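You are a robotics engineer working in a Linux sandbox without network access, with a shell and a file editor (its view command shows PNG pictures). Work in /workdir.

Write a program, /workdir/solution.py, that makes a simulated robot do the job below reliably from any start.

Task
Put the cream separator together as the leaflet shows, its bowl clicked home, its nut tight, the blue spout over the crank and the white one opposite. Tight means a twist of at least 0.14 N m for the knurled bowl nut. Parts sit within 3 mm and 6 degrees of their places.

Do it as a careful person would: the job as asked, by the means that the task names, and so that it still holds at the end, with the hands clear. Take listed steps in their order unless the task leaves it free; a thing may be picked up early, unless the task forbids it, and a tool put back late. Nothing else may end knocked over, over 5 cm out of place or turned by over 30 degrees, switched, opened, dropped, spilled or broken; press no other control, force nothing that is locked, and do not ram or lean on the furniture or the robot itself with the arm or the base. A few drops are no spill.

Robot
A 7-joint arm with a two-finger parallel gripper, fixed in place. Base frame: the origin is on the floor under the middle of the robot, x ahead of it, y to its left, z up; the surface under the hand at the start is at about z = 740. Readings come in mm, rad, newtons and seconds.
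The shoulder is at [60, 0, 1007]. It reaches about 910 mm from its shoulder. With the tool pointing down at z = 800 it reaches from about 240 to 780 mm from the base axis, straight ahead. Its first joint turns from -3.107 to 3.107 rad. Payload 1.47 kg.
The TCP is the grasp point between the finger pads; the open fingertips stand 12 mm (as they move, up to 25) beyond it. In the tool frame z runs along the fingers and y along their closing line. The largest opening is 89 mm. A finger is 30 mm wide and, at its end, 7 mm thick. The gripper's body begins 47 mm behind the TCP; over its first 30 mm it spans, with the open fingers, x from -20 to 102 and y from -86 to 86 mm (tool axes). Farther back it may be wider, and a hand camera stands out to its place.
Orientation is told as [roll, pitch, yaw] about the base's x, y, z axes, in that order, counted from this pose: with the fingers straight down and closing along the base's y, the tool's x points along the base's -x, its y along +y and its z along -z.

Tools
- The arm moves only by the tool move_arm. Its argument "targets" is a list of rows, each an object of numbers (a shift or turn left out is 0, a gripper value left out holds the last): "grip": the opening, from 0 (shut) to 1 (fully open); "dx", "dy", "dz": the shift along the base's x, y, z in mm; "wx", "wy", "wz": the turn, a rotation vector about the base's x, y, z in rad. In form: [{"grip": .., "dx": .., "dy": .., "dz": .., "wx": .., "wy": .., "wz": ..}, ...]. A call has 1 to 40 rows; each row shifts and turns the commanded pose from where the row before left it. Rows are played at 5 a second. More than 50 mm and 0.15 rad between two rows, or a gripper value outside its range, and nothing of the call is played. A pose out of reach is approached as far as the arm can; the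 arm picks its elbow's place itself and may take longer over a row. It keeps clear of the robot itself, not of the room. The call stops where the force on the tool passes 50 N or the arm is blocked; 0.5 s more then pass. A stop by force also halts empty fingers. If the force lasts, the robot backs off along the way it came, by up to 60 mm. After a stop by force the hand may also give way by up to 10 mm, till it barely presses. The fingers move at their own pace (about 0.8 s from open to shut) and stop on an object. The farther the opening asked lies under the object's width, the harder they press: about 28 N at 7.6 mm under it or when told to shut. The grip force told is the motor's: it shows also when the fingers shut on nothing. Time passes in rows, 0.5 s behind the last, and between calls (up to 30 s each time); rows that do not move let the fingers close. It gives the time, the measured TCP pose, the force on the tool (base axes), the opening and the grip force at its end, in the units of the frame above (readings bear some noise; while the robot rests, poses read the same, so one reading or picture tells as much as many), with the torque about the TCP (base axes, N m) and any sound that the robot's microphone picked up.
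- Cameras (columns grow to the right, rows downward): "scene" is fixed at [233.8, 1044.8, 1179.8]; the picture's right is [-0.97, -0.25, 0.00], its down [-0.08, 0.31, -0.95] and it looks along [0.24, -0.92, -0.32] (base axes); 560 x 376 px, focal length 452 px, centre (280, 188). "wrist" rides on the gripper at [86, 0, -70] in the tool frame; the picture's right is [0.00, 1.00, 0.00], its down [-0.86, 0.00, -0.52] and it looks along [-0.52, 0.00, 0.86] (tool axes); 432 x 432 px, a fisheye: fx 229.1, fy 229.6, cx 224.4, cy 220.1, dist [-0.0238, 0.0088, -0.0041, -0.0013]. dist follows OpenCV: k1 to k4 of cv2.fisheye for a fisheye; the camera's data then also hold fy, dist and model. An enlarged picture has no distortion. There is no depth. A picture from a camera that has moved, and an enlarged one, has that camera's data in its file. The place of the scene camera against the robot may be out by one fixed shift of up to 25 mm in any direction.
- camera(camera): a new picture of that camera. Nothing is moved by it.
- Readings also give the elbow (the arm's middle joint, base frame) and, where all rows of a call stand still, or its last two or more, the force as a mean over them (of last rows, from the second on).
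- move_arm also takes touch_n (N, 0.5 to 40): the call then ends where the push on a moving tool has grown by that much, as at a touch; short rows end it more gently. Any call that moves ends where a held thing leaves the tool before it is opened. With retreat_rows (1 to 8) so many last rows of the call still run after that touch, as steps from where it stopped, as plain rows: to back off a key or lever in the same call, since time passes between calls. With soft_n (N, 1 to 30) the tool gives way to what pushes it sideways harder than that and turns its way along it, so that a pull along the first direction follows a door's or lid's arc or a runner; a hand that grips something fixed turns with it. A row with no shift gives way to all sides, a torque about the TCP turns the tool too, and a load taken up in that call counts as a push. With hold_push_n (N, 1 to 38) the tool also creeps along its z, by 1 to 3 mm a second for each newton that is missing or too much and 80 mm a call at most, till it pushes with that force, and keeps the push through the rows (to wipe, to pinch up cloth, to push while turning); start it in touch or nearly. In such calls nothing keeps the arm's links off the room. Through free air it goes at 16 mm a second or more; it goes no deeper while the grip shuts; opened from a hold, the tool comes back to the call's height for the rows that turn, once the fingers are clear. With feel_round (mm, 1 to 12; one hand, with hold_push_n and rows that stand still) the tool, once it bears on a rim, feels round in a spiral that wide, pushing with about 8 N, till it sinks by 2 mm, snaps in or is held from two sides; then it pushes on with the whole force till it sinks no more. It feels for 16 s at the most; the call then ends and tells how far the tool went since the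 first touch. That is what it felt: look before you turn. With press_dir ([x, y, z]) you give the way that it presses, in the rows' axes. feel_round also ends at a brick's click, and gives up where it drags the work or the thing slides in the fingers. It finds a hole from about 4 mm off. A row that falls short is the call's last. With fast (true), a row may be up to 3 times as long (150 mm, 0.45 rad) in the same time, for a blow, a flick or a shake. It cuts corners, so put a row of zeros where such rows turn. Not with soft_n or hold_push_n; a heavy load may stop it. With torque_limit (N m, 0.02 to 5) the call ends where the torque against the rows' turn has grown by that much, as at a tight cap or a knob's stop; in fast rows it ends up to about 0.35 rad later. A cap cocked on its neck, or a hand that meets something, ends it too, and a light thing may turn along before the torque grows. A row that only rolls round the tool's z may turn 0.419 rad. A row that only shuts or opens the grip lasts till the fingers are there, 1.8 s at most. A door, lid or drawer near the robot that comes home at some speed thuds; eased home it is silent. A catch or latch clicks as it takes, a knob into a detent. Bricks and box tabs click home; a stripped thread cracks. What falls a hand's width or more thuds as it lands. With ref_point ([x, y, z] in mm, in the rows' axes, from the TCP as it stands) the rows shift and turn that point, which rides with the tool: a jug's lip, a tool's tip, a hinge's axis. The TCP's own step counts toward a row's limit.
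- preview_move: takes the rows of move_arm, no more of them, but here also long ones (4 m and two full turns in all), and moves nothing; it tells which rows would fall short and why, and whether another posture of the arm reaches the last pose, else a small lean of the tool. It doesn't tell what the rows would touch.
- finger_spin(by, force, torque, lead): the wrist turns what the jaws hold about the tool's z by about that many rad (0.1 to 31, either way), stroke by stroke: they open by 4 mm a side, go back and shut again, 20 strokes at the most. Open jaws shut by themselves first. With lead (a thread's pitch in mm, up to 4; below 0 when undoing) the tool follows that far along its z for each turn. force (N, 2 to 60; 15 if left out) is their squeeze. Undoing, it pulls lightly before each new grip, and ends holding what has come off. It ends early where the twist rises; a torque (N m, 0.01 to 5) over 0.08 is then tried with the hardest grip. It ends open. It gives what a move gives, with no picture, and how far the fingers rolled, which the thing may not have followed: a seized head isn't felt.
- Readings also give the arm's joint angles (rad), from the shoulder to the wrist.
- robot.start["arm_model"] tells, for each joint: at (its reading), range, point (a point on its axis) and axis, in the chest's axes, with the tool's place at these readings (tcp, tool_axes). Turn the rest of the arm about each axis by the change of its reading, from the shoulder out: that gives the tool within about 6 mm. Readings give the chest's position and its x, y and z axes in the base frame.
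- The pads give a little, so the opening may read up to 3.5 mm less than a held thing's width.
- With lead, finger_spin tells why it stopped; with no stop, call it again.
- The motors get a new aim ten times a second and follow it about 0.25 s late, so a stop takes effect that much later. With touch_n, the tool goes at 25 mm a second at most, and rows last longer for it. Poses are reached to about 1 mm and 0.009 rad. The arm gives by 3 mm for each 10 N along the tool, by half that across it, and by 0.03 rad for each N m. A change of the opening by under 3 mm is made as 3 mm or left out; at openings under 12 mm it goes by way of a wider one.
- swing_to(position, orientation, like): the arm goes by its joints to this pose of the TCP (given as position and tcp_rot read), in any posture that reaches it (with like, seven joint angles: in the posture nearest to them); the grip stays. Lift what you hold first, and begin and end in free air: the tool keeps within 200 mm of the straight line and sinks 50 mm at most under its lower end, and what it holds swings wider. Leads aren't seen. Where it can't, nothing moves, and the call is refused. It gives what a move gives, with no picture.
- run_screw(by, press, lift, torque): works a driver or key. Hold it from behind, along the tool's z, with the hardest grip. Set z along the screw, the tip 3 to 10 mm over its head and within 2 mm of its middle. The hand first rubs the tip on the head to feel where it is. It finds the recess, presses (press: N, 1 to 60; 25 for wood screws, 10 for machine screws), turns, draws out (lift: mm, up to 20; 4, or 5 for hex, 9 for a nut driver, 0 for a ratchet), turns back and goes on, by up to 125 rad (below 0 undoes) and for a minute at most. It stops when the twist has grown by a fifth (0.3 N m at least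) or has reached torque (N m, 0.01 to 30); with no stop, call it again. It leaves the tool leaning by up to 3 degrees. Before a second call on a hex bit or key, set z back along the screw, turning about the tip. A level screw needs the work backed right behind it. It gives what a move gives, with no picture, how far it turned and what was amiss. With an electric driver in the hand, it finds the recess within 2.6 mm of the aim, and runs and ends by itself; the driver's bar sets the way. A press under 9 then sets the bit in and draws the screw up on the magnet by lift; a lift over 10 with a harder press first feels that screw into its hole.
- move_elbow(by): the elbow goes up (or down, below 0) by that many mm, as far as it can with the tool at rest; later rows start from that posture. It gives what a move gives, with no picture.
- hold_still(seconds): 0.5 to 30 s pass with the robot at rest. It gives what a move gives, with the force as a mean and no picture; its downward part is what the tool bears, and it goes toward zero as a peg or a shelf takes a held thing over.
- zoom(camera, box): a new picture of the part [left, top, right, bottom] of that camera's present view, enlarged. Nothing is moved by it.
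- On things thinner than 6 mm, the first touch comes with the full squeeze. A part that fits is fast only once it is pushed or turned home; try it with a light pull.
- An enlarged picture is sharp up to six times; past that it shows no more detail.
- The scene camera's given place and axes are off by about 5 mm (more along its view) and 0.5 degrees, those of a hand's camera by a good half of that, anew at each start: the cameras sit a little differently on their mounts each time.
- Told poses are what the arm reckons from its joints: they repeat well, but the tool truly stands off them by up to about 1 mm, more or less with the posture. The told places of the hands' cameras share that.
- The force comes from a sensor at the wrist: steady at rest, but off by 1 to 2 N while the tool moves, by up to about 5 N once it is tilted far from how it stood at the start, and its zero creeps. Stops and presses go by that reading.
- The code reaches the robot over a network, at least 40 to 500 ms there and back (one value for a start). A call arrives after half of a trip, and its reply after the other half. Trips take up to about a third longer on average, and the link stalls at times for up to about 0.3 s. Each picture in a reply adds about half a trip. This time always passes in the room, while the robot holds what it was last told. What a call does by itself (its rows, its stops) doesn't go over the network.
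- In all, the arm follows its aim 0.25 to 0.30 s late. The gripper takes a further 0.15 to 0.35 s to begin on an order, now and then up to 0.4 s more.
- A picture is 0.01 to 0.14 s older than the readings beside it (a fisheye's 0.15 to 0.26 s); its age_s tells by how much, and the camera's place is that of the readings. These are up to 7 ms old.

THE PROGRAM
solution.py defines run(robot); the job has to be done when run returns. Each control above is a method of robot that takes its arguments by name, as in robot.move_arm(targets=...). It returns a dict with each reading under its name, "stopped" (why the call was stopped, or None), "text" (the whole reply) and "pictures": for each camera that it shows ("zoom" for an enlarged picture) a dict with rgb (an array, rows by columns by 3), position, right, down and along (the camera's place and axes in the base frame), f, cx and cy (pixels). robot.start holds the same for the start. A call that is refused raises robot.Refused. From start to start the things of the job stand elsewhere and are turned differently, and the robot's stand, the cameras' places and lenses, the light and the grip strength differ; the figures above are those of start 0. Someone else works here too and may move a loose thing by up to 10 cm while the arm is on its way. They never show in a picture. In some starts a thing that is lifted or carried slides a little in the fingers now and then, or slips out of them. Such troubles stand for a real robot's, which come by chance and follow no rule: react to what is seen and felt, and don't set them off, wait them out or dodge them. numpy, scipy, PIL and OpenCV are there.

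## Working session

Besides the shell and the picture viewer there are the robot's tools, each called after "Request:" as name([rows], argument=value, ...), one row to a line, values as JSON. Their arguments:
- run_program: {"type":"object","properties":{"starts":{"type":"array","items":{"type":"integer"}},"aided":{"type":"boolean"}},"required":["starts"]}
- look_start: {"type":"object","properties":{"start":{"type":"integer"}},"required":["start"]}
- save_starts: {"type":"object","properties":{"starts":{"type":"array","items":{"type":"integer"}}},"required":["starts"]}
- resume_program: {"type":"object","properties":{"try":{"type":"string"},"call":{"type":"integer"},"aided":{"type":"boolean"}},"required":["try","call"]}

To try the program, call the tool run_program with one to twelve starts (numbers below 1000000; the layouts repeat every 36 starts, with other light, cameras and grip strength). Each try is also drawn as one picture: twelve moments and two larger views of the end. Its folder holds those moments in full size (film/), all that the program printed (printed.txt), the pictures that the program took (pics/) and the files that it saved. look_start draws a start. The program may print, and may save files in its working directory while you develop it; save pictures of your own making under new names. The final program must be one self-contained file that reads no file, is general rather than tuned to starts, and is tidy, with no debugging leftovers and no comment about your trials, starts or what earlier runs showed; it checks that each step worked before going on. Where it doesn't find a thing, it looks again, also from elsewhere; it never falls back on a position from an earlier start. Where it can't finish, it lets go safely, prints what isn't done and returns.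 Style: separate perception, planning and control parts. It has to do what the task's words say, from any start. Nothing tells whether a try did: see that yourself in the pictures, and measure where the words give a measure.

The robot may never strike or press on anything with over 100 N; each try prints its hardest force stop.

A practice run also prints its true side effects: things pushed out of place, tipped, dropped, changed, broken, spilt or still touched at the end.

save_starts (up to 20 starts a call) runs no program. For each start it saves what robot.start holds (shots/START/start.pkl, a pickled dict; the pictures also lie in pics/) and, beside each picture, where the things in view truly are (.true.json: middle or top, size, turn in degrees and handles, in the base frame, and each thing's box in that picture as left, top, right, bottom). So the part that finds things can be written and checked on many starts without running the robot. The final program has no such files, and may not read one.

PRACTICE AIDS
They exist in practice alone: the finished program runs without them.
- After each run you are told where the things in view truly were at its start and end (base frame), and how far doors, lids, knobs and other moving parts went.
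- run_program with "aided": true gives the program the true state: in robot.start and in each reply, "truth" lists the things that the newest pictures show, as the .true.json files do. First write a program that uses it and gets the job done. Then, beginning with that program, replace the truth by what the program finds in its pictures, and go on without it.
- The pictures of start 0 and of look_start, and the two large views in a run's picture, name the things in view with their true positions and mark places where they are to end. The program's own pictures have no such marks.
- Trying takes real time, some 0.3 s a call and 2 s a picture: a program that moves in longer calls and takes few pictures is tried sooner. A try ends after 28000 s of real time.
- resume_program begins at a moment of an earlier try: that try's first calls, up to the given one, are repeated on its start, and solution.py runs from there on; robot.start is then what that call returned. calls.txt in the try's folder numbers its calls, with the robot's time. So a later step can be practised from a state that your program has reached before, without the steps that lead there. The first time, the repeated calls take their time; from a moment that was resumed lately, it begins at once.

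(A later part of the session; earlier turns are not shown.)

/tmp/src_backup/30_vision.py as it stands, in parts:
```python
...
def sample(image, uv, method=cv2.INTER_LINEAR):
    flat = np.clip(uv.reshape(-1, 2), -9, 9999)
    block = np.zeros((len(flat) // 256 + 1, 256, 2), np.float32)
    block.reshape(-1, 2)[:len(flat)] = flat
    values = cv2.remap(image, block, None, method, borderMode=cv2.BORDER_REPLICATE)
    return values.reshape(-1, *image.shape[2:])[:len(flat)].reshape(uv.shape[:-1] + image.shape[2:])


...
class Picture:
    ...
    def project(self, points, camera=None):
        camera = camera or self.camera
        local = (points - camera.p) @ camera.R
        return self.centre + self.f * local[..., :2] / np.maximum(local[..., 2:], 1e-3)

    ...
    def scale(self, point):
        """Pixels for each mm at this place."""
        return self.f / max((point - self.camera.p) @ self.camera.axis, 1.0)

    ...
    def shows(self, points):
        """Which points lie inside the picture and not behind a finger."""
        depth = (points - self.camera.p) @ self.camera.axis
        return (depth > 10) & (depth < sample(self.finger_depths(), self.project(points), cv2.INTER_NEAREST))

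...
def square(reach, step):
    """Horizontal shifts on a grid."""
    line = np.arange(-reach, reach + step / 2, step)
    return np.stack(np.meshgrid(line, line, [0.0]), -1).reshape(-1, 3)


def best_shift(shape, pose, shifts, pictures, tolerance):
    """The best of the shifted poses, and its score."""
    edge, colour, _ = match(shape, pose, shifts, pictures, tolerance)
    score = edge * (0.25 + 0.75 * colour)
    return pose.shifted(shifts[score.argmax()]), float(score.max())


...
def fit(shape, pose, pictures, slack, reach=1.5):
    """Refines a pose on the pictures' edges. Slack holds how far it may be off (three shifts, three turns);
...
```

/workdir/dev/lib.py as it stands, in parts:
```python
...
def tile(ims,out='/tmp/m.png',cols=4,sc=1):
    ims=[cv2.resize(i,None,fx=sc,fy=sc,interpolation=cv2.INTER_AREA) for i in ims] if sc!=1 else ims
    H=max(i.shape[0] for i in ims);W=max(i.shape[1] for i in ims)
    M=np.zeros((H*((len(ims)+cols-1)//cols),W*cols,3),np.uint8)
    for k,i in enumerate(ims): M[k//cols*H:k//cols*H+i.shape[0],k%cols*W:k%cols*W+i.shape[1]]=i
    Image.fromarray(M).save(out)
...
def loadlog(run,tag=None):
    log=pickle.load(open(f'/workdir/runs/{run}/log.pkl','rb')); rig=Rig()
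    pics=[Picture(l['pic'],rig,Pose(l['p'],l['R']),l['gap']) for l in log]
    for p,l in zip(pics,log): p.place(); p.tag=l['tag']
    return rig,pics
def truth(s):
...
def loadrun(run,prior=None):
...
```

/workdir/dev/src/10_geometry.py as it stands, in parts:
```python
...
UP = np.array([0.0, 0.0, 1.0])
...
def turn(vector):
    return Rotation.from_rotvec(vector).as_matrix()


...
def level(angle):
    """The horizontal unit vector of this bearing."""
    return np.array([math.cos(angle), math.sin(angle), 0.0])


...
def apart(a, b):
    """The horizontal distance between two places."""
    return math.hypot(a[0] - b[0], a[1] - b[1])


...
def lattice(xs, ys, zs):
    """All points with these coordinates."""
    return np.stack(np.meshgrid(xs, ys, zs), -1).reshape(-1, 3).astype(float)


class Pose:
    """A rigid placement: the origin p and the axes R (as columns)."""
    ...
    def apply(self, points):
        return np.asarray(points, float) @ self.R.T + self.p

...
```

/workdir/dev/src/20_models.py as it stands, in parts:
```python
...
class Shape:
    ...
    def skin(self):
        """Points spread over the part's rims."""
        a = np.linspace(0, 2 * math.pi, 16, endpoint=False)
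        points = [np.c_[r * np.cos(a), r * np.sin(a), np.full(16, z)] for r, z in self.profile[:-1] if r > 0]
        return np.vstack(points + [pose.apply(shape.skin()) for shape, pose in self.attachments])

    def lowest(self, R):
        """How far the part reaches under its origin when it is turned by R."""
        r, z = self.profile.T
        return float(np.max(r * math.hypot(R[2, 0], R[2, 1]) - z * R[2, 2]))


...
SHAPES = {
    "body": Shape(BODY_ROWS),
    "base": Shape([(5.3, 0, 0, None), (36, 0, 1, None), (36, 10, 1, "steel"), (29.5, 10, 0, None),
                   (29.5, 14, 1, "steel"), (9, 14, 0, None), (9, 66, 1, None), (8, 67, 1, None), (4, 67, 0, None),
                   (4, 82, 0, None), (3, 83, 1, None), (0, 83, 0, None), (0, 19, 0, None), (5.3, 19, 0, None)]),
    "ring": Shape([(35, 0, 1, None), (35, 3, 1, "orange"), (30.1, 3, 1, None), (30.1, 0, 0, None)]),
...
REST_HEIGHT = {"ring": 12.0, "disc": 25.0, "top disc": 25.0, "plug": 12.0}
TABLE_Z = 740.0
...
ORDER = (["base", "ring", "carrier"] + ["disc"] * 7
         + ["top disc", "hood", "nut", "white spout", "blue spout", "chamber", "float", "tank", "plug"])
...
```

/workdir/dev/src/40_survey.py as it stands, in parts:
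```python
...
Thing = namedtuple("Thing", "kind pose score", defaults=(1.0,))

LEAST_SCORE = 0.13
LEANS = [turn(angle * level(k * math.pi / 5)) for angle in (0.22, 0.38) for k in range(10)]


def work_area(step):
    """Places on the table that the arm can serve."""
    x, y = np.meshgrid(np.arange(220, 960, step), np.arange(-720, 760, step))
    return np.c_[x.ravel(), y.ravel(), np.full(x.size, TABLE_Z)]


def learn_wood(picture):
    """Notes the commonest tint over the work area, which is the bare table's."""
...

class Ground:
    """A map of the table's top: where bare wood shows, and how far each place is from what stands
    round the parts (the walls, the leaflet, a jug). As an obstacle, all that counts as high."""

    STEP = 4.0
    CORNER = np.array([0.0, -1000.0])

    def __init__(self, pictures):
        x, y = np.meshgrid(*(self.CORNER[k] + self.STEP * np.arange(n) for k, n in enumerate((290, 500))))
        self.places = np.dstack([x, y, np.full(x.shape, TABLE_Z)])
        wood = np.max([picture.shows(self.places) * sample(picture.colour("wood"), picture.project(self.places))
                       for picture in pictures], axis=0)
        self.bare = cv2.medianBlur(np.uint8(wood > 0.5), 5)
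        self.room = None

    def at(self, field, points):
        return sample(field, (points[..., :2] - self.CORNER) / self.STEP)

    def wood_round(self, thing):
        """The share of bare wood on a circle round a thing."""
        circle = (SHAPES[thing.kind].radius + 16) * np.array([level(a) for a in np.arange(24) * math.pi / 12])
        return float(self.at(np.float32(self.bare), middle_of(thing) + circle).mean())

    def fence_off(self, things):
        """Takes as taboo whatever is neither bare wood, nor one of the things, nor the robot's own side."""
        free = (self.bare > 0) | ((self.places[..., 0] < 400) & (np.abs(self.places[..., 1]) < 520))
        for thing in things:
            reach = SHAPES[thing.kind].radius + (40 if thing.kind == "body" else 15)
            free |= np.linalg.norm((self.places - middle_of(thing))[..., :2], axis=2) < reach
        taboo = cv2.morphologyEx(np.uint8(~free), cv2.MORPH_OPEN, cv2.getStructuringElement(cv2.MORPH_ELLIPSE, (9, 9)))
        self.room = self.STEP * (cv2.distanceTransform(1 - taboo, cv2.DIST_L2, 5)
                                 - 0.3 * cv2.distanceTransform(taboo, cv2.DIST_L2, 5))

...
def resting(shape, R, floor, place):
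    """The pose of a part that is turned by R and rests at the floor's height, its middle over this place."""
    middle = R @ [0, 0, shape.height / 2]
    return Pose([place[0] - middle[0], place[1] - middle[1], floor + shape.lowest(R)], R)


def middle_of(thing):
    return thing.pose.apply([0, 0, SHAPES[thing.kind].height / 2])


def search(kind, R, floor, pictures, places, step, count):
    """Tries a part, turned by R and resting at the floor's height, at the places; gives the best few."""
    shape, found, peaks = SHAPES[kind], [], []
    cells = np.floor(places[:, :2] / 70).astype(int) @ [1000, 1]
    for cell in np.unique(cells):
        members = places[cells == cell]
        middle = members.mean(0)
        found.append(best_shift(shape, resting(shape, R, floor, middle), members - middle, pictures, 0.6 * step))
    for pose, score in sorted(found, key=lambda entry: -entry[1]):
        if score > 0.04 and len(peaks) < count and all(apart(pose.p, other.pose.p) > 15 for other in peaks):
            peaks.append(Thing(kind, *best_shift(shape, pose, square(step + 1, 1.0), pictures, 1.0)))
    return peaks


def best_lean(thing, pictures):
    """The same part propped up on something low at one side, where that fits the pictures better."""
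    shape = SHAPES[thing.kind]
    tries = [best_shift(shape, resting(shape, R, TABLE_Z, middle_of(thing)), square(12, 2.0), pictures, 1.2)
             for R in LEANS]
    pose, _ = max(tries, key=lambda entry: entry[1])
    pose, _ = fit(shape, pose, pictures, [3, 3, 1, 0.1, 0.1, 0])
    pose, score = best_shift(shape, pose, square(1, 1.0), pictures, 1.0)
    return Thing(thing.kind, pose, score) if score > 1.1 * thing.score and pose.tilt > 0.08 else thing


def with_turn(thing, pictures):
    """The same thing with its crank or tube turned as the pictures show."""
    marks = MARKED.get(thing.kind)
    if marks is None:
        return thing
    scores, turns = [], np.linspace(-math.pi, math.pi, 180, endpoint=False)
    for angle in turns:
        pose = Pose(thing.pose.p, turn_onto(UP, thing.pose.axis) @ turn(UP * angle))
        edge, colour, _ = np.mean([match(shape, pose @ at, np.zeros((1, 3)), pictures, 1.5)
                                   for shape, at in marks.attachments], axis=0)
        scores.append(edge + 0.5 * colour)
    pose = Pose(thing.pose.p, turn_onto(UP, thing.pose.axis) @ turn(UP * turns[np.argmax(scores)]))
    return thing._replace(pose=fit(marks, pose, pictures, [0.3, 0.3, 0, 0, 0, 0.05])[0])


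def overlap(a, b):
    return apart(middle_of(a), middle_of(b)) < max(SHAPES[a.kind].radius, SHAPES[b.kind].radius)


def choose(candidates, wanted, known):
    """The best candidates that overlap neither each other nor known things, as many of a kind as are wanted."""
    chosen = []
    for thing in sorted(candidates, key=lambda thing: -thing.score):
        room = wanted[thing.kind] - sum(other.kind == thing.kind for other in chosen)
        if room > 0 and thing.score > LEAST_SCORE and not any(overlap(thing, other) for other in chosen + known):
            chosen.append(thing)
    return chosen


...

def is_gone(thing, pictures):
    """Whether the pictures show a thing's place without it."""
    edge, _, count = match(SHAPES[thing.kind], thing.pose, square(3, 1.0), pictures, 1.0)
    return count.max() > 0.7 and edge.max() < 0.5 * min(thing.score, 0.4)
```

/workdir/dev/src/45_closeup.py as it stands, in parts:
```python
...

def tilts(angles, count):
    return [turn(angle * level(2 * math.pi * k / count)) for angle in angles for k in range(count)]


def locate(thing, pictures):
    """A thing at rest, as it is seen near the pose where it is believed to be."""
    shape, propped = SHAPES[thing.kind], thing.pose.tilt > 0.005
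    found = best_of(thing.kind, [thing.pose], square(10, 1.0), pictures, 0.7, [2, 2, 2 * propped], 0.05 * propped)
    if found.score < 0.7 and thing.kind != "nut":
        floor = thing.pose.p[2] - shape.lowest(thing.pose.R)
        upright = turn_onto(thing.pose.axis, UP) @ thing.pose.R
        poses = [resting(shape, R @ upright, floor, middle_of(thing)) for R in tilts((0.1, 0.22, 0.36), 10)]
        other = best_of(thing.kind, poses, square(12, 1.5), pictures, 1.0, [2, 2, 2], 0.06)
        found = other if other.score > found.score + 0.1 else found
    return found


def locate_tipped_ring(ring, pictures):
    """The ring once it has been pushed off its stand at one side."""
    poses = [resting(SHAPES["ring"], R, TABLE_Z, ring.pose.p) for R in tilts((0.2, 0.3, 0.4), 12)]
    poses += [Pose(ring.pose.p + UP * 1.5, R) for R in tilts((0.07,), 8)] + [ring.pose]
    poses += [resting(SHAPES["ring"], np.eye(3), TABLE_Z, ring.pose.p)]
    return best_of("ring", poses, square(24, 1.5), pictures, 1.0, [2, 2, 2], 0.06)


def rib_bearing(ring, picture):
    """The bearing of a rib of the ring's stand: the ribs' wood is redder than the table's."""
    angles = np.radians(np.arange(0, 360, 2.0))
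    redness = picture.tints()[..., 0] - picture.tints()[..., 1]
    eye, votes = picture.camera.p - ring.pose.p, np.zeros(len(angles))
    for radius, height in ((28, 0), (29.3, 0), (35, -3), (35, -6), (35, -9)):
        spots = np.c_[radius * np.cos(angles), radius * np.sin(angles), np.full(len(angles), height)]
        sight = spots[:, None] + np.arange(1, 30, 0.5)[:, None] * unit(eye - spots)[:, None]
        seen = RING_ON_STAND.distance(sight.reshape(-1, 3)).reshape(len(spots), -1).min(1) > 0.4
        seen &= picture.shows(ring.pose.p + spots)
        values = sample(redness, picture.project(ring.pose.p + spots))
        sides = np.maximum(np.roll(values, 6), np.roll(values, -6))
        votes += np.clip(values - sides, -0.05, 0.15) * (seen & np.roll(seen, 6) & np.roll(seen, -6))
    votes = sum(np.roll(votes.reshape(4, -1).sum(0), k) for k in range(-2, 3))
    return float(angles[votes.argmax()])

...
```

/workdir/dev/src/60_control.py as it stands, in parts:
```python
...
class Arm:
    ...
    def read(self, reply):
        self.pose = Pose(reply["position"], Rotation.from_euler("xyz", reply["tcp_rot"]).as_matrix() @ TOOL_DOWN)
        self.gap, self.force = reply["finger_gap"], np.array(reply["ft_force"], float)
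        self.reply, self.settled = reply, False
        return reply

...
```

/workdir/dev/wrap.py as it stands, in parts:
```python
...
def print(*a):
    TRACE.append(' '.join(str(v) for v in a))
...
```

View /tmp/m.png

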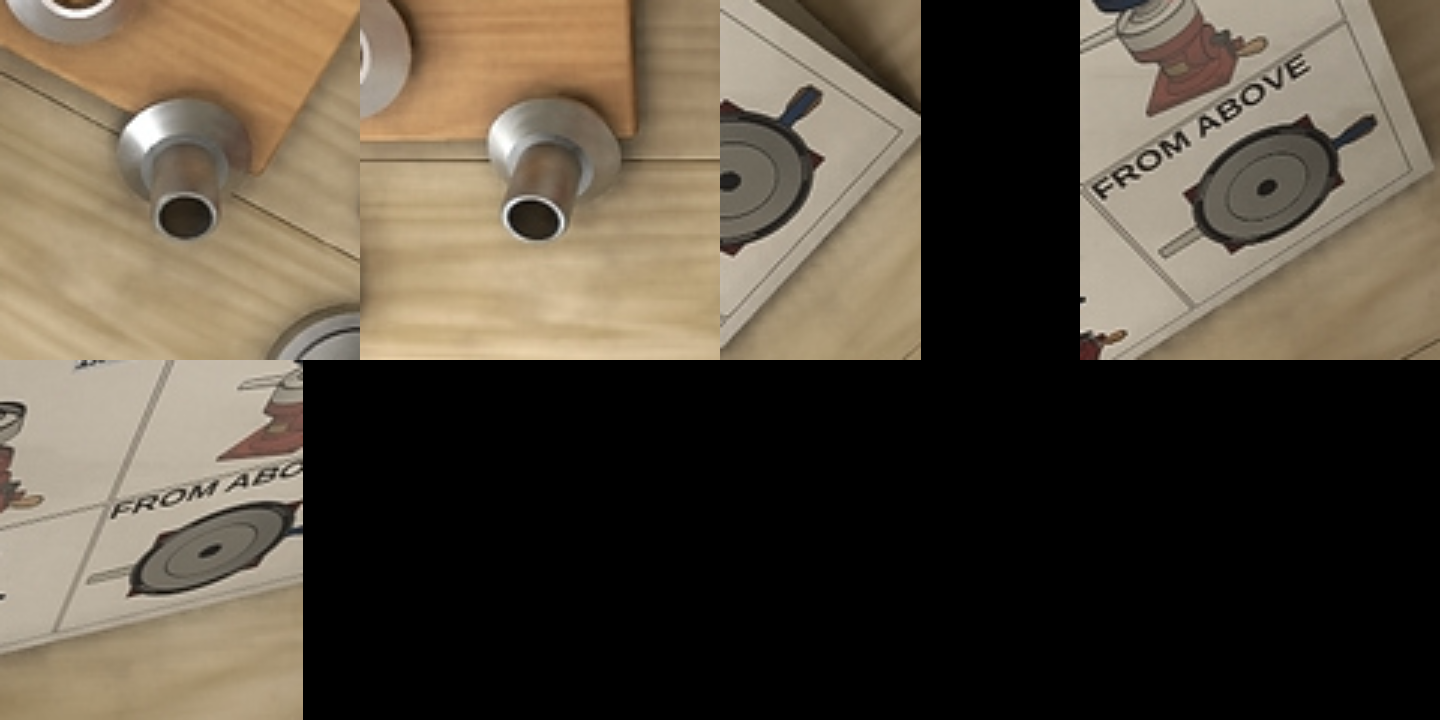

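```bash
cd /workdir; python3 - <<'E'
p='dev/src/40_survey.py'; s=open(p).read()
s=s.replace('''LEAST_SCORE = 0.13
LEANS = [turn(angle * level(k * math.pi / 5)) for angle in (0.22, 0.38) for k in range(10)]
''','''LEAST_SCORE, SURE_SCORE = 0.16, 0.3
''')
a=s.index('def best_lean'); b=s.index('def with_turn')
s=s[:a]+'''def tilts(angles, count):
    return [turn(angle * level(2 * math.pi * k / count)) for angle in angles for k in range(count)]


def attitudes(shape):
    """How a part may lie: upright, upside down, on its side, or propped up a little from any of these."""
    angles = np.radians(np.arange(0, 181.0))
    heights = [shape.lowest(R) + shape.height / 2 * R[2, 2] for R in tilts(angles, 1)]
    rests = {0.0, math.pi} | {angles[k] for k in range(30, 151) if heights[k] == min(heights[k - 8:k + 9])}
    return [R for angle in sorted(rests | {0.22, 0.38, math.pi - 0.3})
            for R in tilts([angle], 1 if math.sin(angle) < 0.01 else 10 if math.sin(angle) < 0.4 else 24)]


def stray_places(kind, pictures, ground, known):
    """The few places where a part's colour shows although no known thing is there."""
    shape, places = SHAPES[kind], work_area(5.0)
    colour = Counter(filter(None, shape.colours)).most_common(1)[0][0]
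    likeness, count = np.zeros((2, len(places)))
    for picture in pictures:
        free = np.ones(picture.rgb.shape[:2], np.float32)
        for thing in known:
            outline = thing.pose.apply(SHAPES[thing.kind].skin())
            if picture.shows(outline).any():
                cv2.fillConvexPoly(free, cv2.convexHull(np.int32(picture.project(outline))), 0)
        blur = 0.4 * shape.radius * picture.scale(places[picture.shows(places)].mean(0))
        image = cv2.GaussianBlur(picture.colour(colour) * cv2.erode(free, np.ones((7, 7))), (0, 0), blur)
        seen = picture.shows(places + UP * 10)
        likeness += seen * sample(image, picture.project(places + UP * 10))
        count += seen
    worth, peaks = likeness / (count + 0.3) * ground.openness(places, shape.radius), []
    while len(peaks) < 3 and worth.max() > 0.04:
        peaks.append(places[worth.argmax()])
        worth[np.linalg.norm(places - peaks[-1], axis=1) < shape.radius + 15] = 0
    return peaks


def search_fallen(kind, place, pictures):
    """The part near a place, in whichever attitude fits the pictures best."""
    shape, pictures = SHAPES[kind], [picture for picture in pictures if picture.shows(place[None])[0]] or pictures
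    shifts = lattice(np.arange(-18, 19, 3), np.arange(-18, 19, 3), [0, 12])
    tries = sorted((best_shift(shape, resting(shape, R, TABLE_Z, place), shifts, pictures, 1.8)
                    for R in attitudes(shape)), key=lambda entry: -entry[1])
    fits = [fit(shape, pose, pictures, [3, 3, 2, 0.1, 0.1, 0], 3.0)[0] for pose, _ in tries[:5]]
    return max((Thing(kind, *best_shift(shape, pose, square(1, 1.0), pictures, 1.0)) for pose in fits),
               key=lambda thing: thing.score)


'''+s[b:]
a=s.index('    def wood_round'); b=s.index('    def fence_off')
s=s[:a]+'''    def openness(self, places, radius):
        """How well places suit a part of this radius (0.3 to 1): there is bare wood round it, unlike round a drawing."""
        circle = (radius + 16) * np.array([level(a) for a in np.arange(24) * math.pi / 12])
        return np.minimum(1, 0.3 + 2 * self.at(np.float32(self.bare), places[..., None, :] + circle).mean(-1))

'''+s[b:]
a=s.index('def choose'); b=s.index('def is_gone')
s=s[:a]+'''def choose(candidates, wanted, known, least):
    """The best candidates that overlap neither each other nor known things, as many of a kind as are wanted."""
    chosen = []
    for thing in sorted(candidates, key=lambda thing: -thing.score):
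        room = wanted[thing.kind] - sum(other.kind == thing.kind for other in chosen)
        if room > 0 and thing.score > least and not any(overlap(thing, other) for other in chosen + known):
            chosen.append(thing)
    return chosen


def survey(pictures, ground, wanted, known=()):
    """Finds the wanted things (a count for each kind) in the pictures, beside those that are known.
    Those that are not clearly seen to stand as they were laid out are also looked for in other attitudes."""
    def weighed(things):
        return [thing._replace(score=thing.score * ground.openness(middle_of(thing), SHAPES[thing.kind].radius))
                for thing in things]

    places, known, candidates = work_area(5.0), list(known), []
    places = places[np.any([picture.shows(places) for picture in pictures], axis=0)]
    for kind in wanted:
        candidates += weighed(search(kind, TABLE_Z + REST_HEIGHT.get(kind, 0), pictures, places))
    sure = choose(candidates, wanted, known, SURE_SCORE)
    for kind in wanted - Counter(["body"] + [thing.kind for thing in sure]):
        candidates += weighed(search_fallen(kind, place, pictures)
                              for place in stray_places(kind, pictures, ground, known + sure))
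    return [with_turn(thing, pictures) for thing in choose(candidates, wanted, known, LEAST_SCORE)]


'''+s[b:]
a=s.index('def search(kind'); b=s.index('def tilts')
s=s[:a]+'''def search(kind, floor, pictures, places):
    """Tries a part, upright at the floor's height, at the places; gives the best few."""
    shape, found, peaks = SHAPES[kind], [], []
    cells = np.floor(places[:, :2] / 70).astype(int) @ [1000, 1]
    for cell in np.unique(cells):
        members = places[cells == cell]
        middle = members.mean(0)
        found.append(best_shift(shape, Pose([*middle[:2], floor]), members - middle, pictures, 3.0))
    for pose, score in sorted(found, key=lambda entry: -entry[1]):
        if score > 0.04 and len(peaks) < 14 and all(apart(pose.p, other.pose.p) > 15 for other in peaks):
            peaks.append(Thing(kind, *best_shift(shape, pose, square(6, 1.0), pictures, 1.0)))
    return peaks


'''+s[b:]
open(p,'w').write(s)
p='dev/src/45_closeup.py'; s=open(p).read()
s=s.replace('''def tilts(angles, count):
    return [turn(angle * level(2 * math.pi * k / count)) for angle in angles for k in range(count)]


''','')
open(p,'w').write(s)
E
cat > dev/t_survey.py <<'E'
exec(open('/workdir/dev/lib.py').read())
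import sys
for k,s in SHAPES.items():
    if len(sys.argv)==1: print(k,sorted({round(math.degrees(Pose([0,0,0],R).tilt)) for R in attitudes(s)}),len(attitudes(s)))
_sf=search_fallen
def search_fallen(kind,place,pictures):
    t=time.time(); r=_sf(kind,place,pictures); print('   fallen',kind,place[:2],'->',middle_of(r),'tilt %.0f %.2f %.1fs'%(math.degrees(r.pose.tilt),r.score,time.time()-t)); return r
for run in sys.argv[1:]:
    if run.startswith('008'):
        rig,pics=loadlog(run); rig.offset=np.mean([p.offset for p in pics],0)
        for p in pics: p.place(); learn_wood(p)
    else:
        rig,pics=loadrun(run); pics=pics[:11]
    t=time.time(); g=Ground(pics); body=survey(pics,g,Counter(['body']))
    found=survey(pics,g,Counter(ORDER),body); T=truth(int(run.split('start')[1]))
    print(run,'%.0fs'%(time.time()-t),'missing',dict(Counter(ORDER)-Counter(f.kind for f in found)))
    o=[]
    for f in found:
        d=[np.linalg.norm((middle_of(f)-c)[:2]) for n,c,_ in T if n==f.kind]
        o.append('%s %.2f%s%s'%(f.kind[:5],f.score,' t%.0f'%math.degrees(f.pose.tilt) if f.pose.tilt else '',' ERR%.0f'%min(d) if d and min(d)>7 else ''))
    print('  ','; '.join(o))
E
python3 dev/t_survey.py; (python3 dev/t_survey.py 036_start1 036_start2 008_start5 008_start0 008_start3 008_start7 > /tmp/a.txt &  python3 dev/t_survey.py 008_start6 008_start1 008_start2 008_start4 008_start8 008_start9 > /tmp/b.txt; wait); cat /tmp/a.txt /tmp/b.txt
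```

```text
body [0, 13, 22, 84, 163, 180] 56
base [0, 13, 22, 114, 163, 180] 56
ring [0, 13, 22, 163, 180] 32
carrier [0, 13, 22, 109, 163, 180] 56
disc [0, 13, 22, 163, 180] 32
top disc [0, 13, 22, 116, 163, 180] 56
hood [0, 13, 22, 90, 120, 163, 180] 80
nut [0, 13, 22, 90, 163, 180] 56
white spout [0, 13, 22, 90, 163, 180] 56
blue spout [0, 13, 22, 90, 163, 180] 56
chamber [0, 13, 22, 109, 163, 180] 56
float [0, 13, 22, 163, 180] 32
tank [0, 13, 22, 49, 163, 180] 56
plug [0, 13, 22, 87, 163, 180] 56
   fallen carrier [ 705. -155.] -> [ 722.2  -145.17  770.87] tilt 113 0.20 0.4s
   fallen carrier [695. -60.] -> [713.87 -65.61 757.72] tilt 114 0.16 0.6s
   fallen carrier [ 790. -350.] -> [ 812.35 -363.7   758.16] tilt 109 0.22 0.3s
   fallen plug [220. -85.] -> [242.08 -70.63 791.46] tilt 159 0.14 0.1s
   fallen plug [220.  80.] -> [239.52  76.05 792.16] tilt 163 0.11 0.1s
   fallen plug [240.   5.] -> [226.59  11.24 748.81] tilt 86 0.13 0.1s
036_start1 20s missing {}
   ring 0.59; white 0.58; float 0.55; blue  0.53 t0; nut 0.49; top d 0.48; tank 0.48; base 0.46; chamb 0.45; disc 0.43; disc 0.43; disc 0.41; disc 0.40; disc 0.39; disc 0.38; disc 0.37; hood 0.37; plug 0.27; carri 0.22 t109 ERR586
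   fallen carrier [290.  30.] -> [269.7   21.26 770.12] tilt 107 0.22 0.3s
   fallen carrier [280. 510.] -> [274.87 522.01 757.96] tilt 106 0.17 0.2s
   fallen carrier [870.  90.] -> [871.03  92.4  769.44] tilt 111 0.27 0.2s
   fallen plug [750. 710.] -> [746.51 710.94 761.5 ] tilt 87 0.00 0.2s
   fallen plug [245.  10.] -> [233.39  28.23 749.27] tilt 88 0.12 0.2s
   fallen plug [220.  95.] -> [215.55  76.07 749.18] tilt 88 0.08 0.2s
036_start2 18s missing {}
   ring 0.69; blue  0.58 t0; white 0.56 t0; nut 0.53; float 0.48; tank 0.47; base 0.46; disc 0.45; disc 0.45; disc 0.44; chamb 0.44; top d 0.43; disc 0.40; hood 0.39; disc 0.38; disc 0.37; disc 0.37; plug 0.30; carri 0.27 t111 ERR387
   fallen carrier [795.  75.] -> [812.21  58.88 759.75] tilt 114 0.19 0.2s
   fallen carrier [245.  25.] -> [245.3   30.75 758.55] tilt 111 0.39 0.2s
   fallen carrier [250. 320.] -> [230.76 317.47 769.94] tilt 109 0.30 0.2s
   fallen disc [795.  75.] -> [786.88  92.18 762.15] tilt 162 0.18 0.1s
   fallen disc [245.  25.] -> [263.62  15.19 751.38] tilt 162 0.26 0.1s
   fallen disc [250. 320.] -> [260.84 323.13 750.81] tilt 164 0.24 0.1s
   fallen hood [795.  60.] -> [788.23  78.31 786.97] tilt 88 0.24 0.4s
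   fallen hood [795. -40.] -> [788.87 -34.91 774.43] tilt 88 0.19 0.4s
   fallen hood [ 910. -200.] -> [ 929.63 -185.09  787.52] tilt 93 0.16 0.4s
   fallen plug [220. -95.] -> [235.69 -92.49 793.55] tilt 162 0.00 0.2s
   fallen plug [235. -20.] -> [217.15 -34.67 761.1 ] tilt 85 0.00 0.1s
   fallen plug [245.   5.] -> [225.22  13.94 760.44] tilt 86 0.00 0.2s
008_start5 18s missing {'plug': 1}
   blue  0.53 t0; ring 0.43; float 0.42 ERR8; white 0.39; carri 0.39 t111 ERR378; base 0.35; top d 0.34; disc 0.34; chamb 0.34; tank 0.33; disc 0.32; disc 0.32; nut 0.32; disc 0.32; disc 0.28; disc 0.26; hood 0.24; disc 0.24 t164 ERR304
   fallen carrier [ 930. -290.] -> [ 926.89 -286.56  758.94] tilt 109 0.16 0.2s
   fallen carrier [ 800. -280.] -> [ 807.33 -264.18  774.18] tilt 111 0.31 0.2s
   fallen carrier [890.  80.] -> [907.4   82.3  771.58] tilt 110 0.22 0.2s
   fallen plug [250.   0.] -> [267.2   15.85 791.46] tilt 162 0.10 0.3s
   fallen plug [220.  90.] -> [224.08  82.91 761.68] tilt 81 0.08 0.2s
   fallen plug [230. -70.] -> [245.97 -69.73 792.45] tilt 161 0.00 0.2s
008_start0 17s missing {}
   ring 0.56; blue  0.54; white 0.51 t0; top d 0.48; tank 0.47; nut 0.46; chamb 0.45; disc 0.45; float 0.45; disc 0.44; disc 0.43; disc 0.43; hood 0.41; base 0.41; disc 0.41; disc 0.38; disc 0.38; carri 0.30; plug 0.27
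   fallen carrier [250. 285.] -> [229.58 297.94 776.86] tilt 163 0.28 0.2s
   fallen carrier [235. 385.] -> [253.74 382.44 774.57] tilt 168 0.22 0.2s
   fallen carrier [320. 630.] -> [336.45 645.41 769.52] tilt 112 0.22 0.2s
   fallen disc [250. 285.] -> [234.64 285.   763.26] tilt 163 0.26 0.1s
   fallen disc [235. 385.] -> [217.42 385.34 750.68] tilt 160 0.23 0.1s
   fallen disc [320. 630.] -> [318.83 628.89 762.05] tilt 163 0.24 0.1s
   fallen plug [235.  10.] -> [247.74  30.59 748.82] tilt 89 0.17 0.1s
   fallen plug [225.  90.] -> [241.8  102.67 795.47] tilt 156 0.12 0.3s
   fallen plug [220. -65.] -> [237.59 -62.56 748.99] tilt 86 0.13 0.1s
008_start3 17s missing {}
   ring 0.61; blue  0.57 t0; white 0.51; nut 0.49; top d 0.45; tank 0.44; disc 0.44; chamb 0.44; disc 0.43; float 0.43; disc 0.42; disc 0.40; base 0.35; disc 0.32; hood 0.32; disc 0.31; carri 0.28; disc 0.24 t163 ERR402; plug 0.18
   fallen carrier [805. 215.] -> [818.07 206.37 770.95] tilt 121 0.21 0.2s
   fallen carrier [780. -70.] -> [768.98 -68.72 770.37] tilt 114 0.23 0.2s
   fallen carrier [ 260. -205.] -> [ 259.06 -222.94  768.59] tilt 114 0.19 0.2s
   fallen plug [220.  95.] -> [226.26  79.44 760.89] tilt 83 0.09 0.2s
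   fallen plug [235.  15.] -> [230.96  30.03 760.94] tilt 88 0.11 0.1s
   fallen plug [225. -65.] -> [223.51 -62.77 748.88] tilt 87 0.13 0.1s
008_start7 16s missing {}
   ring 0.61; top d 0.52; white 0.51 t0; nut 0.50; blue  0.50 t0; float 0.49; tank 0.45; disc 0.44; disc 0.42; disc 0.42; base 0.41; disc 0.40; disc 0.38; chamb 0.38; disc 0.38; hood 0.37; disc 0.37; plug 0.28; carri 0.27
   fallen carrier [255. 295.] -> [239.48 313.34 758.29] tilt 108 0.39 0.2s
   fallen carrier [300. 645.] -> [292.91 650.04 757.24] tilt 109 0.22 0.2s
   fallen carrier [ 825. -330.] -> [ 825.37 -336.71  758.41] tilt 112 0.19 0.2s
   fallen plug [225.  95.] -> [244.48 104.4  790.91] tilt 163 0.11 0.3s
   fallen plug [250.  10.] -> [266.9   26.67 793.64] tilt 165 0.14 0.2s
   fallen plug [225. -65.] -> [226.76 -57.45 748.94] tilt 85 0.15 0.2s
008_start6 18s missing {}
   ring 0.62; white 0.57 t0; blue  0.52; nut 0.50; float 0.50; base 0.46; tank 0.46; disc 0.44; chamb 0.42; disc 0.41; disc 0.40; carri 0.39 t108 ERR374; top d 0.37; disc 0.34; hood 0.34; disc 0.34; disc 0.33; disc 0.32 ERR625; plug 0.26
   fallen carrier [ 700. -165.] -> [ 716.9  -158.8   759.32] tilt 110 0.19 0.4s
   fallen carrier [280. 645.] -> [273.53 649.94 757.1 ] tilt 106 0.20 0.2s
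   fallen carrier [690.  25.] -> [675.18  33.13 768.69] tilt 113 0.16 0.3s
   fallen plug [220.  75.] -> [237.83  76.9  792.43] tilt 165 0.11 0.1s
   fallen plug [235. -20.] -> [216.53  -5.41 748.79] tilt 90 0.00 0.1s
   fallen plug [245.   5.] -> [225.26   8.41 760.94] tilt 86 0.00 0.1s
008_start1 17s missing {}
   ring 0.55; float 0.55; blue  0.52 t0; white 0.50; nut 0.50; tank 0.48; top d 0.47; chamb 0.44; base 0.43; disc 0.41; disc 0.41; disc 0.40; disc 0.39; disc 0.38; disc 0.37; disc 0.33; hood 0.32; plug 0.27; carri 0.20 t106 ERR579
   fallen carrier [295.  30.] -> [313.39  37.06 756.68] tilt 110 0.19 0.3s
   fallen carrier [945.  85.] -> [964.53  89.28 771.98] tilt 110 0.19 0.2s
   fallen carrier [285. 520.] -> [278.55 541.18 758.58] tilt 111 0.18 0.2s
   fallen plug [220.  95.] -> [215.7   76.34 748.38] tilt 85 0.06 0.2s
   fallen plug [245.  10.] -> [250.64  24.49 760.97] tilt 90 0.14 0.1s
   fallen plug [760. 710.] -> [762.   699.47 761.96] tilt 87 0.03 0.1s
008_start2 16s missing {}
   ring 0.60; white 0.53; nut 0.52; blue  0.50; float 0.43; base 0.41; chamb 0.41; disc 0.40; disc 0.40; disc 0.39; tank 0.38; disc 0.37; top d 0.36; disc 0.36; hood 0.35; disc 0.34; disc 0.31; plug 0.21; carri 0.19 t110 ERR180
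   fallen carrier [955.  15.] -> [965.68  -0.64 771.24] tilt 105 0.18 0.2s
   fallen carrier [ 275. -195.] -> [ 278.66 -212.95  757.84] tilt 115 0.13 0.2s
   fallen carrier [870.  35.] -> [880.53  18.57 761.14] tilt 114 0.20 0.2s
   fallen plug [235.  15.] -> [254.83  28.05 748.72] tilt 90 0.14 0.1s
   fallen plug [220.  90.] -> [205.46  93.78 749.17] tilt 87 0.04 0.2s
   fallen plug [220. -70.] -> [239.87 -55.85 748.8 ] tilt 89 0.10 0.1s
008_start4 16s missing {}
   ring 0.64; white 0.58; float 0.57; tank 0.52; blue  0.51; nut 0.49; top d 0.47; disc 0.42; base 0.42; disc 0.42; disc 0.42; hood 0.39; disc 0.39; disc 0.39; chamb 0.38; disc 0.37; disc 0.35; carri 0.27; plug 0.24
   fallen carrier [885.  70.] -> [897.89  88.65 770.87] tilt 108 0.17 0.2s
   fallen carrier [245.  25.] -> [248.37  30.8  756.3 ] tilt 108 0.26 0.2s
   fallen carrier [790. -10.] -> [806.69  -8.72 757.47] tilt 113 0.21 0.2s
   fallen disc [885.  70.] -> [867.07  54.71 761.97] tilt 164 0.16 0.1s
   fallen disc [790. -10.] -> [782.12  -1.41 762.23] tilt 163 0.17 0.1s
   fallen disc [245.  25.] -> [257.05  10.36 750.44] tilt 167 0.29 0.1s
   fallen plug [235.   0.] -> [254.13  15.72 792.34] tilt 159 0.17 0.1s
   fallen plug [220.  75.] -> [215.77  91.02 748.64] tilt 87 0.11 0.1s
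   fallen plug [220. -75.] -> [226.76 -57.23 748.9 ] tilt 86 0.14 0.1s
008_start8 16s missing {}
   ring 0.57; blue  0.52; float 0.47; top d 0.45; nut 0.45; white 0.44; tank 0.42; chamb 0.37; base 0.37; disc 0.36; disc 0.36; disc 0.34; hood 0.34; disc 0.33; disc 0.33; disc 0.32; disc 0.29 t167 ERR341; carri 0.24; plug 0.17
   fallen carrier [ 810. -190.] -> [ 815.27 -182.48  771.29] tilt 112 0.32 0.2s
   fallen carrier [790. -25.] -> [780.51  -6.21 777.05] tilt 164 0.19 0.2s
   fallen carrier [790.  90.] -> [780.45  73.22 768.26] tilt 108 0.20 0.2s
   fallen plug [250.   5.] -> [268.32  24.41 791.66] tilt 178 0.13 0.2s
   fallen plug [220.  90.] -> [221.22  77.92 760.58] tilt 87 0.08 0.2s
   fallen plug [225. -70.] -> [230.04 -57.68 749.48] tilt 84 0.09 0.1s
008_start9 16s missing {}
   float 0.57; ring 0.57; nut 0.48; white 0.48; blue  0.48; top d 0.45; chamb 0.40; disc 0.39; disc 0.39; base 0.38; disc 0.36; disc 0.36; tank 0.35; disc 0.35; disc 0.34; hood 0.34; disc 0.33; carri 0.30; plug 0.20
```

```bash
cd /workdir; cat > /tmp/t.py <<'E'
exec(open('/workdir/dev/lib.py').read())
ims=[]
for run in ['036_start1','036_start2','008_start5','008_start6','008_start3','008_start8']:
    if run.startswith('008'):
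        rig,pics=loadlog(run); rig.offset=np.mean([p.offset for p in pics],0)
        for p in pics: p.place(); learn_wood(p)
    else:
        rig,pics=loadrun(run); pics=pics[:11]
    g=Ground(pics); im=np.dstack([g.bare*200]*3)
    for n,c,_ in truth(int(run.split('start')[1])):
        cv2.circle(im,tuple(int(v) for v in (c[:2]-g.CORNER)/4),int(SHAPES[n].radius/4),(255,0,0) if n=='carrier' else (0,160,0),1)
    ims.append(im[60:450,30:270])
tile(ims,cols=6)
E
python3 /tmp/t.py
```

```text
(no output)
```

View /tmp/m.png

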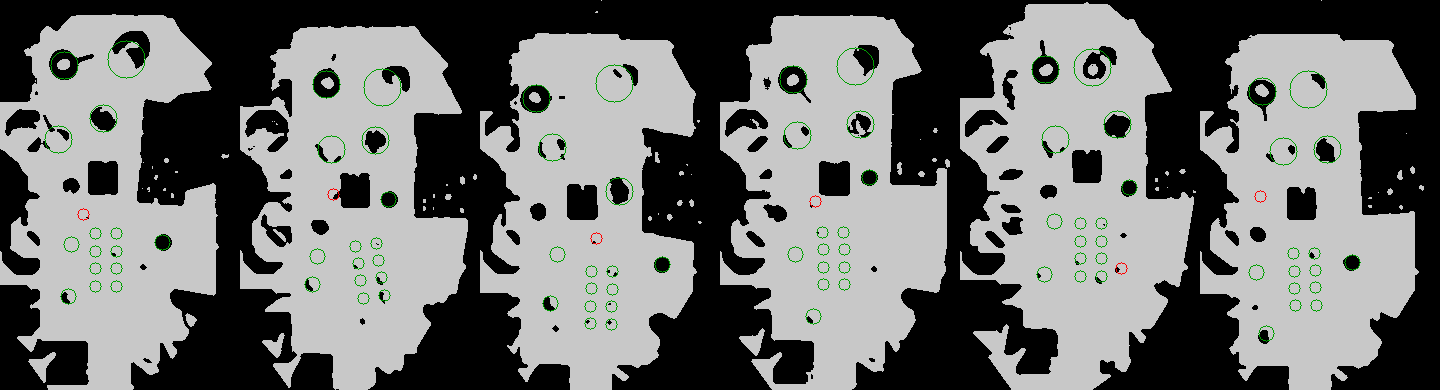

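```bash
cd /workdir; python3 - <<'E'
p='dev/src/40_survey.py'; s=open(p).read()
s=s.replace("np.arange(220, 960, step)","np.arange(300, 960, step)")
s=s.replace('''        self.room = None

''','''        blocks = cv2.morphologyEx(cv2.morphologyEx(1 - self.bare, cv2.MORPH_CLOSE, dot(3)), cv2.MORPH_OPEN, dot(10))
        _, labels, sizes, _ = cv2.connectedComponentsWithStats(blocks)
        large = blocks * (sizes[labels, cv2.CC_STAT_AREA] * self.STEP ** 2 > 200 ** 2)
        self.inland = self.STEP * cv2.distanceTransform(1 - large, cv2.DIST_L2, 5)
        self.room = None

''')
s=s.replace("cv2.getStructuringElement(cv2.MORPH_ELLIPSE, (9, 9)))","dot(4))")
s=s.replace('''class Ground:''','''def dot(radius):
    return cv2.getStructuringElement(cv2.MORPH_ELLIPSE, (2 * radius + 1, 2 * radius + 1))


class Ground:''')
s=s.replace("likeness / (count + 0.3) * ground.openness(places, shape.radius), []","likeness / (count + 0.3) * (ground.at(ground.inland, places) > 25), []")
s=s.replace("cv2.erode(free, np.ones((7, 7)))","cv2.erode(free, dot(3))")
open(p,'w').write(s)
E
(python3 dev/t_survey.py 036_start1 036_start2 008_start5 008_start0 008_start3 008_start7 > /tmp/a.txt &  python3 dev/t_survey.py 008_start6 008_start1 008_start2 008_start4 008_start8 008_start9 > /tmp/b.txt; wait); cat /tmp/a.txt /tmp/b.txt | sed -e 's/ 0\.[3-6][0-9];/;/g' -e 's/; [a-z ]*;/;/g' | grep -v 'fallen.* 0\.[01][0-9] '
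```

```text
   fallen carrier [300. 645.] -> [290.69 663.51 770.32] tilt 112 0.21 0.2s
   fallen carrier [340. 745.] -> [344.24 739.26 770.89] tilt 114 0.35 0.1s
036_start1 17s missing {}
   ring; float; blue  0.53 t0; top d; base; disc; disc; disc; disc; plug 0.27; carri 0.21 t112 ERR587
   fallen carrier [305. 625.] -> [310.8  627.79 759.53] tilt 110 0.20 0.2s
036_start2 17s missing {}
   ring; blue  0.58 t0; white 0.56 t0; float; base; disc; chamb; disc; disc; disc; carri 0.20 t110 ERR638
   fallen carrier [390. 460.] -> [402.33 443.84 764.91] tilt 161 0.29 0.2s
   fallen carrier [575. 205.] -> [585.43 190.86 761.01] tilt 15 0.23 0.4s
   fallen carrier [550. 455.] -> [562.65 460.08 777.28] tilt 14 0.30 0.4s
   fallen disc [390. 460.] -> [390.64 439.69 750.62] tilt 165 0.29 0.1s
   fallen disc [575. 205.] -> [585.56 194.49 742.11] tilt 178 0.25 0.3s
   fallen disc [550. 460.] -> [566.61 461.99 750.56] tilt 165 0.38 0.3s
   fallen hood [390. 455.] -> [403.73 449.56 757.88] tilt 1 0.41 0.4s
008_start5 20s missing {'plug': 1}
   blue  0.53 t0; float 0.42 ERR8; hood 0.41 t1; disc 0.38 t165; top d; chamb; disc; nut; disc 0.26; disc 0.25 t178 ERR132; carri 0.19 ERR203
   fallen carrier [300. 670.] -> [288.   664.33 769.91] tilt 110 0.23 0.1s
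   fallen carrier [675. 445.] -> [692.65 430.88 764.06] tilt 162 0.41 0.2s
008_start0 16s missing {}
   ring; white 0.51 t0; tank; chamb; float; disc; hood; carri 0.41 t162 ERR14; disc; plug 0.27
   fallen carrier [335. 155.] -> [356.7  169.25 764.41] tilt 155 0.21 0.3s
   fallen carrier [915. 390.] -> [900.82 379.37 763.3 ] tilt 162 0.31 0.2s
   fallen disc [335. 155.] -> [337.72 166.22 764.22] tilt 162 0.28 0.2s
008_start3 18s missing {}
   ring; blue  0.57 t0; nut; tank; chamb; float; disc; disc; disc; carri 0.31 t162 ERR150; disc 0.28 t162 ERR267; plug 0.18
   fallen carrier [890. 255.] -> [909.64 231.98 770.08] tilt 112 0.30 0.2s
   fallen plug [675. 395.] -> [672.56 391.52 792.42] tilt 11 0.29 0.1s
   fallen plug [620. 280.] -> [602.32 268.86 804.18] tilt 16 0.29 0.3s
008_start7 17s missing {}
   ring; white 0.51 t0; blue  0.50 t0; tank; disc; base; disc; disc; disc; carri 0.30 t112 ERR288; plug 0.29 t11
   fallen carrier [300. 645.] -> [292.91 650.04 757.24] tilt 109 0.22 0.3s
   fallen carrier [305. -65.] -> [319.73 -78.76 774.13] tilt 160 0.22 0.5s
008_start6 18s missing {}
   ring; white 0.57 t0; nut; base; disc; disc; top d; hood; disc; disc 0.32 ERR625; plug 0.26; carri 0.22 ERR221
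   fallen carrier [300. 645.] -> [279.94 650.1  756.86] tilt 106 0.20 0.2s
   fallen carrier [330. 615.] -> [336.86 625.6  769.47] tilt 110 0.22 0.2s
008_start1 16s missing {}
   ring; blue  0.52 t0; nut; top d; base; disc; disc; disc; hood; plug 0.27; carri 0.22 t110 ERR539
008_start2 17s missing {}
   ring; nut; float; chamb; disc; tank; top d; hood; disc; plug 0.21; carri 0.19 t110 ERR180
008_start4 16s missing {}
   ring; float; blue ; top d; base; disc; disc; chamb; disc; carri 0.27; plug 0.24
   fallen carrier [485. 265.] -> [475.03 255.74 776.16] tilt 160 0.27 0.3s
   fallen carrier [360.  45.] -> [359.66  26.63 767.43] tilt 0 0.31 0.3s
   fallen carrier [800. 515.] -> [815.32 529.89 769.71] tilt 117 0.29 0.1s
   fallen disc [485. 260.] -> [490.51 251.56 753.12] tilt 162 0.44 0.2s
   fallen disc [360.  45.] -> [360.32  25.37 744.33] tilt 177 0.37 0.2s
   fallen disc [800. 515.] -> [817.52 496.69 762.39] tilt 162 0.28 0.1s
   fallen plug [610. 705.] -> [589.71 689.87 790.18] tilt 21 0.21 0.1s
008_start8 17s missing {}
   ring; float; nut; disc 0.44 t162; chamb; disc 0.37 t177 ERR265; disc; disc; disc; carri 0.29 t117 ERR677; plug 0.21 t21
   fallen carrier [690. 470.] -> [705.93 450.99 763.73] tilt 162 0.43 0.2s
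   fallen carrier [400. -55.] -> [415.36 -64.32 757.8 ] tilt 105 0.24 0.2s
008_start9 16s missing {}
   float; nut; blue ; carri 0.43 t162 ERR13; disc; base; disc; disc; hood; plug 0.20
```

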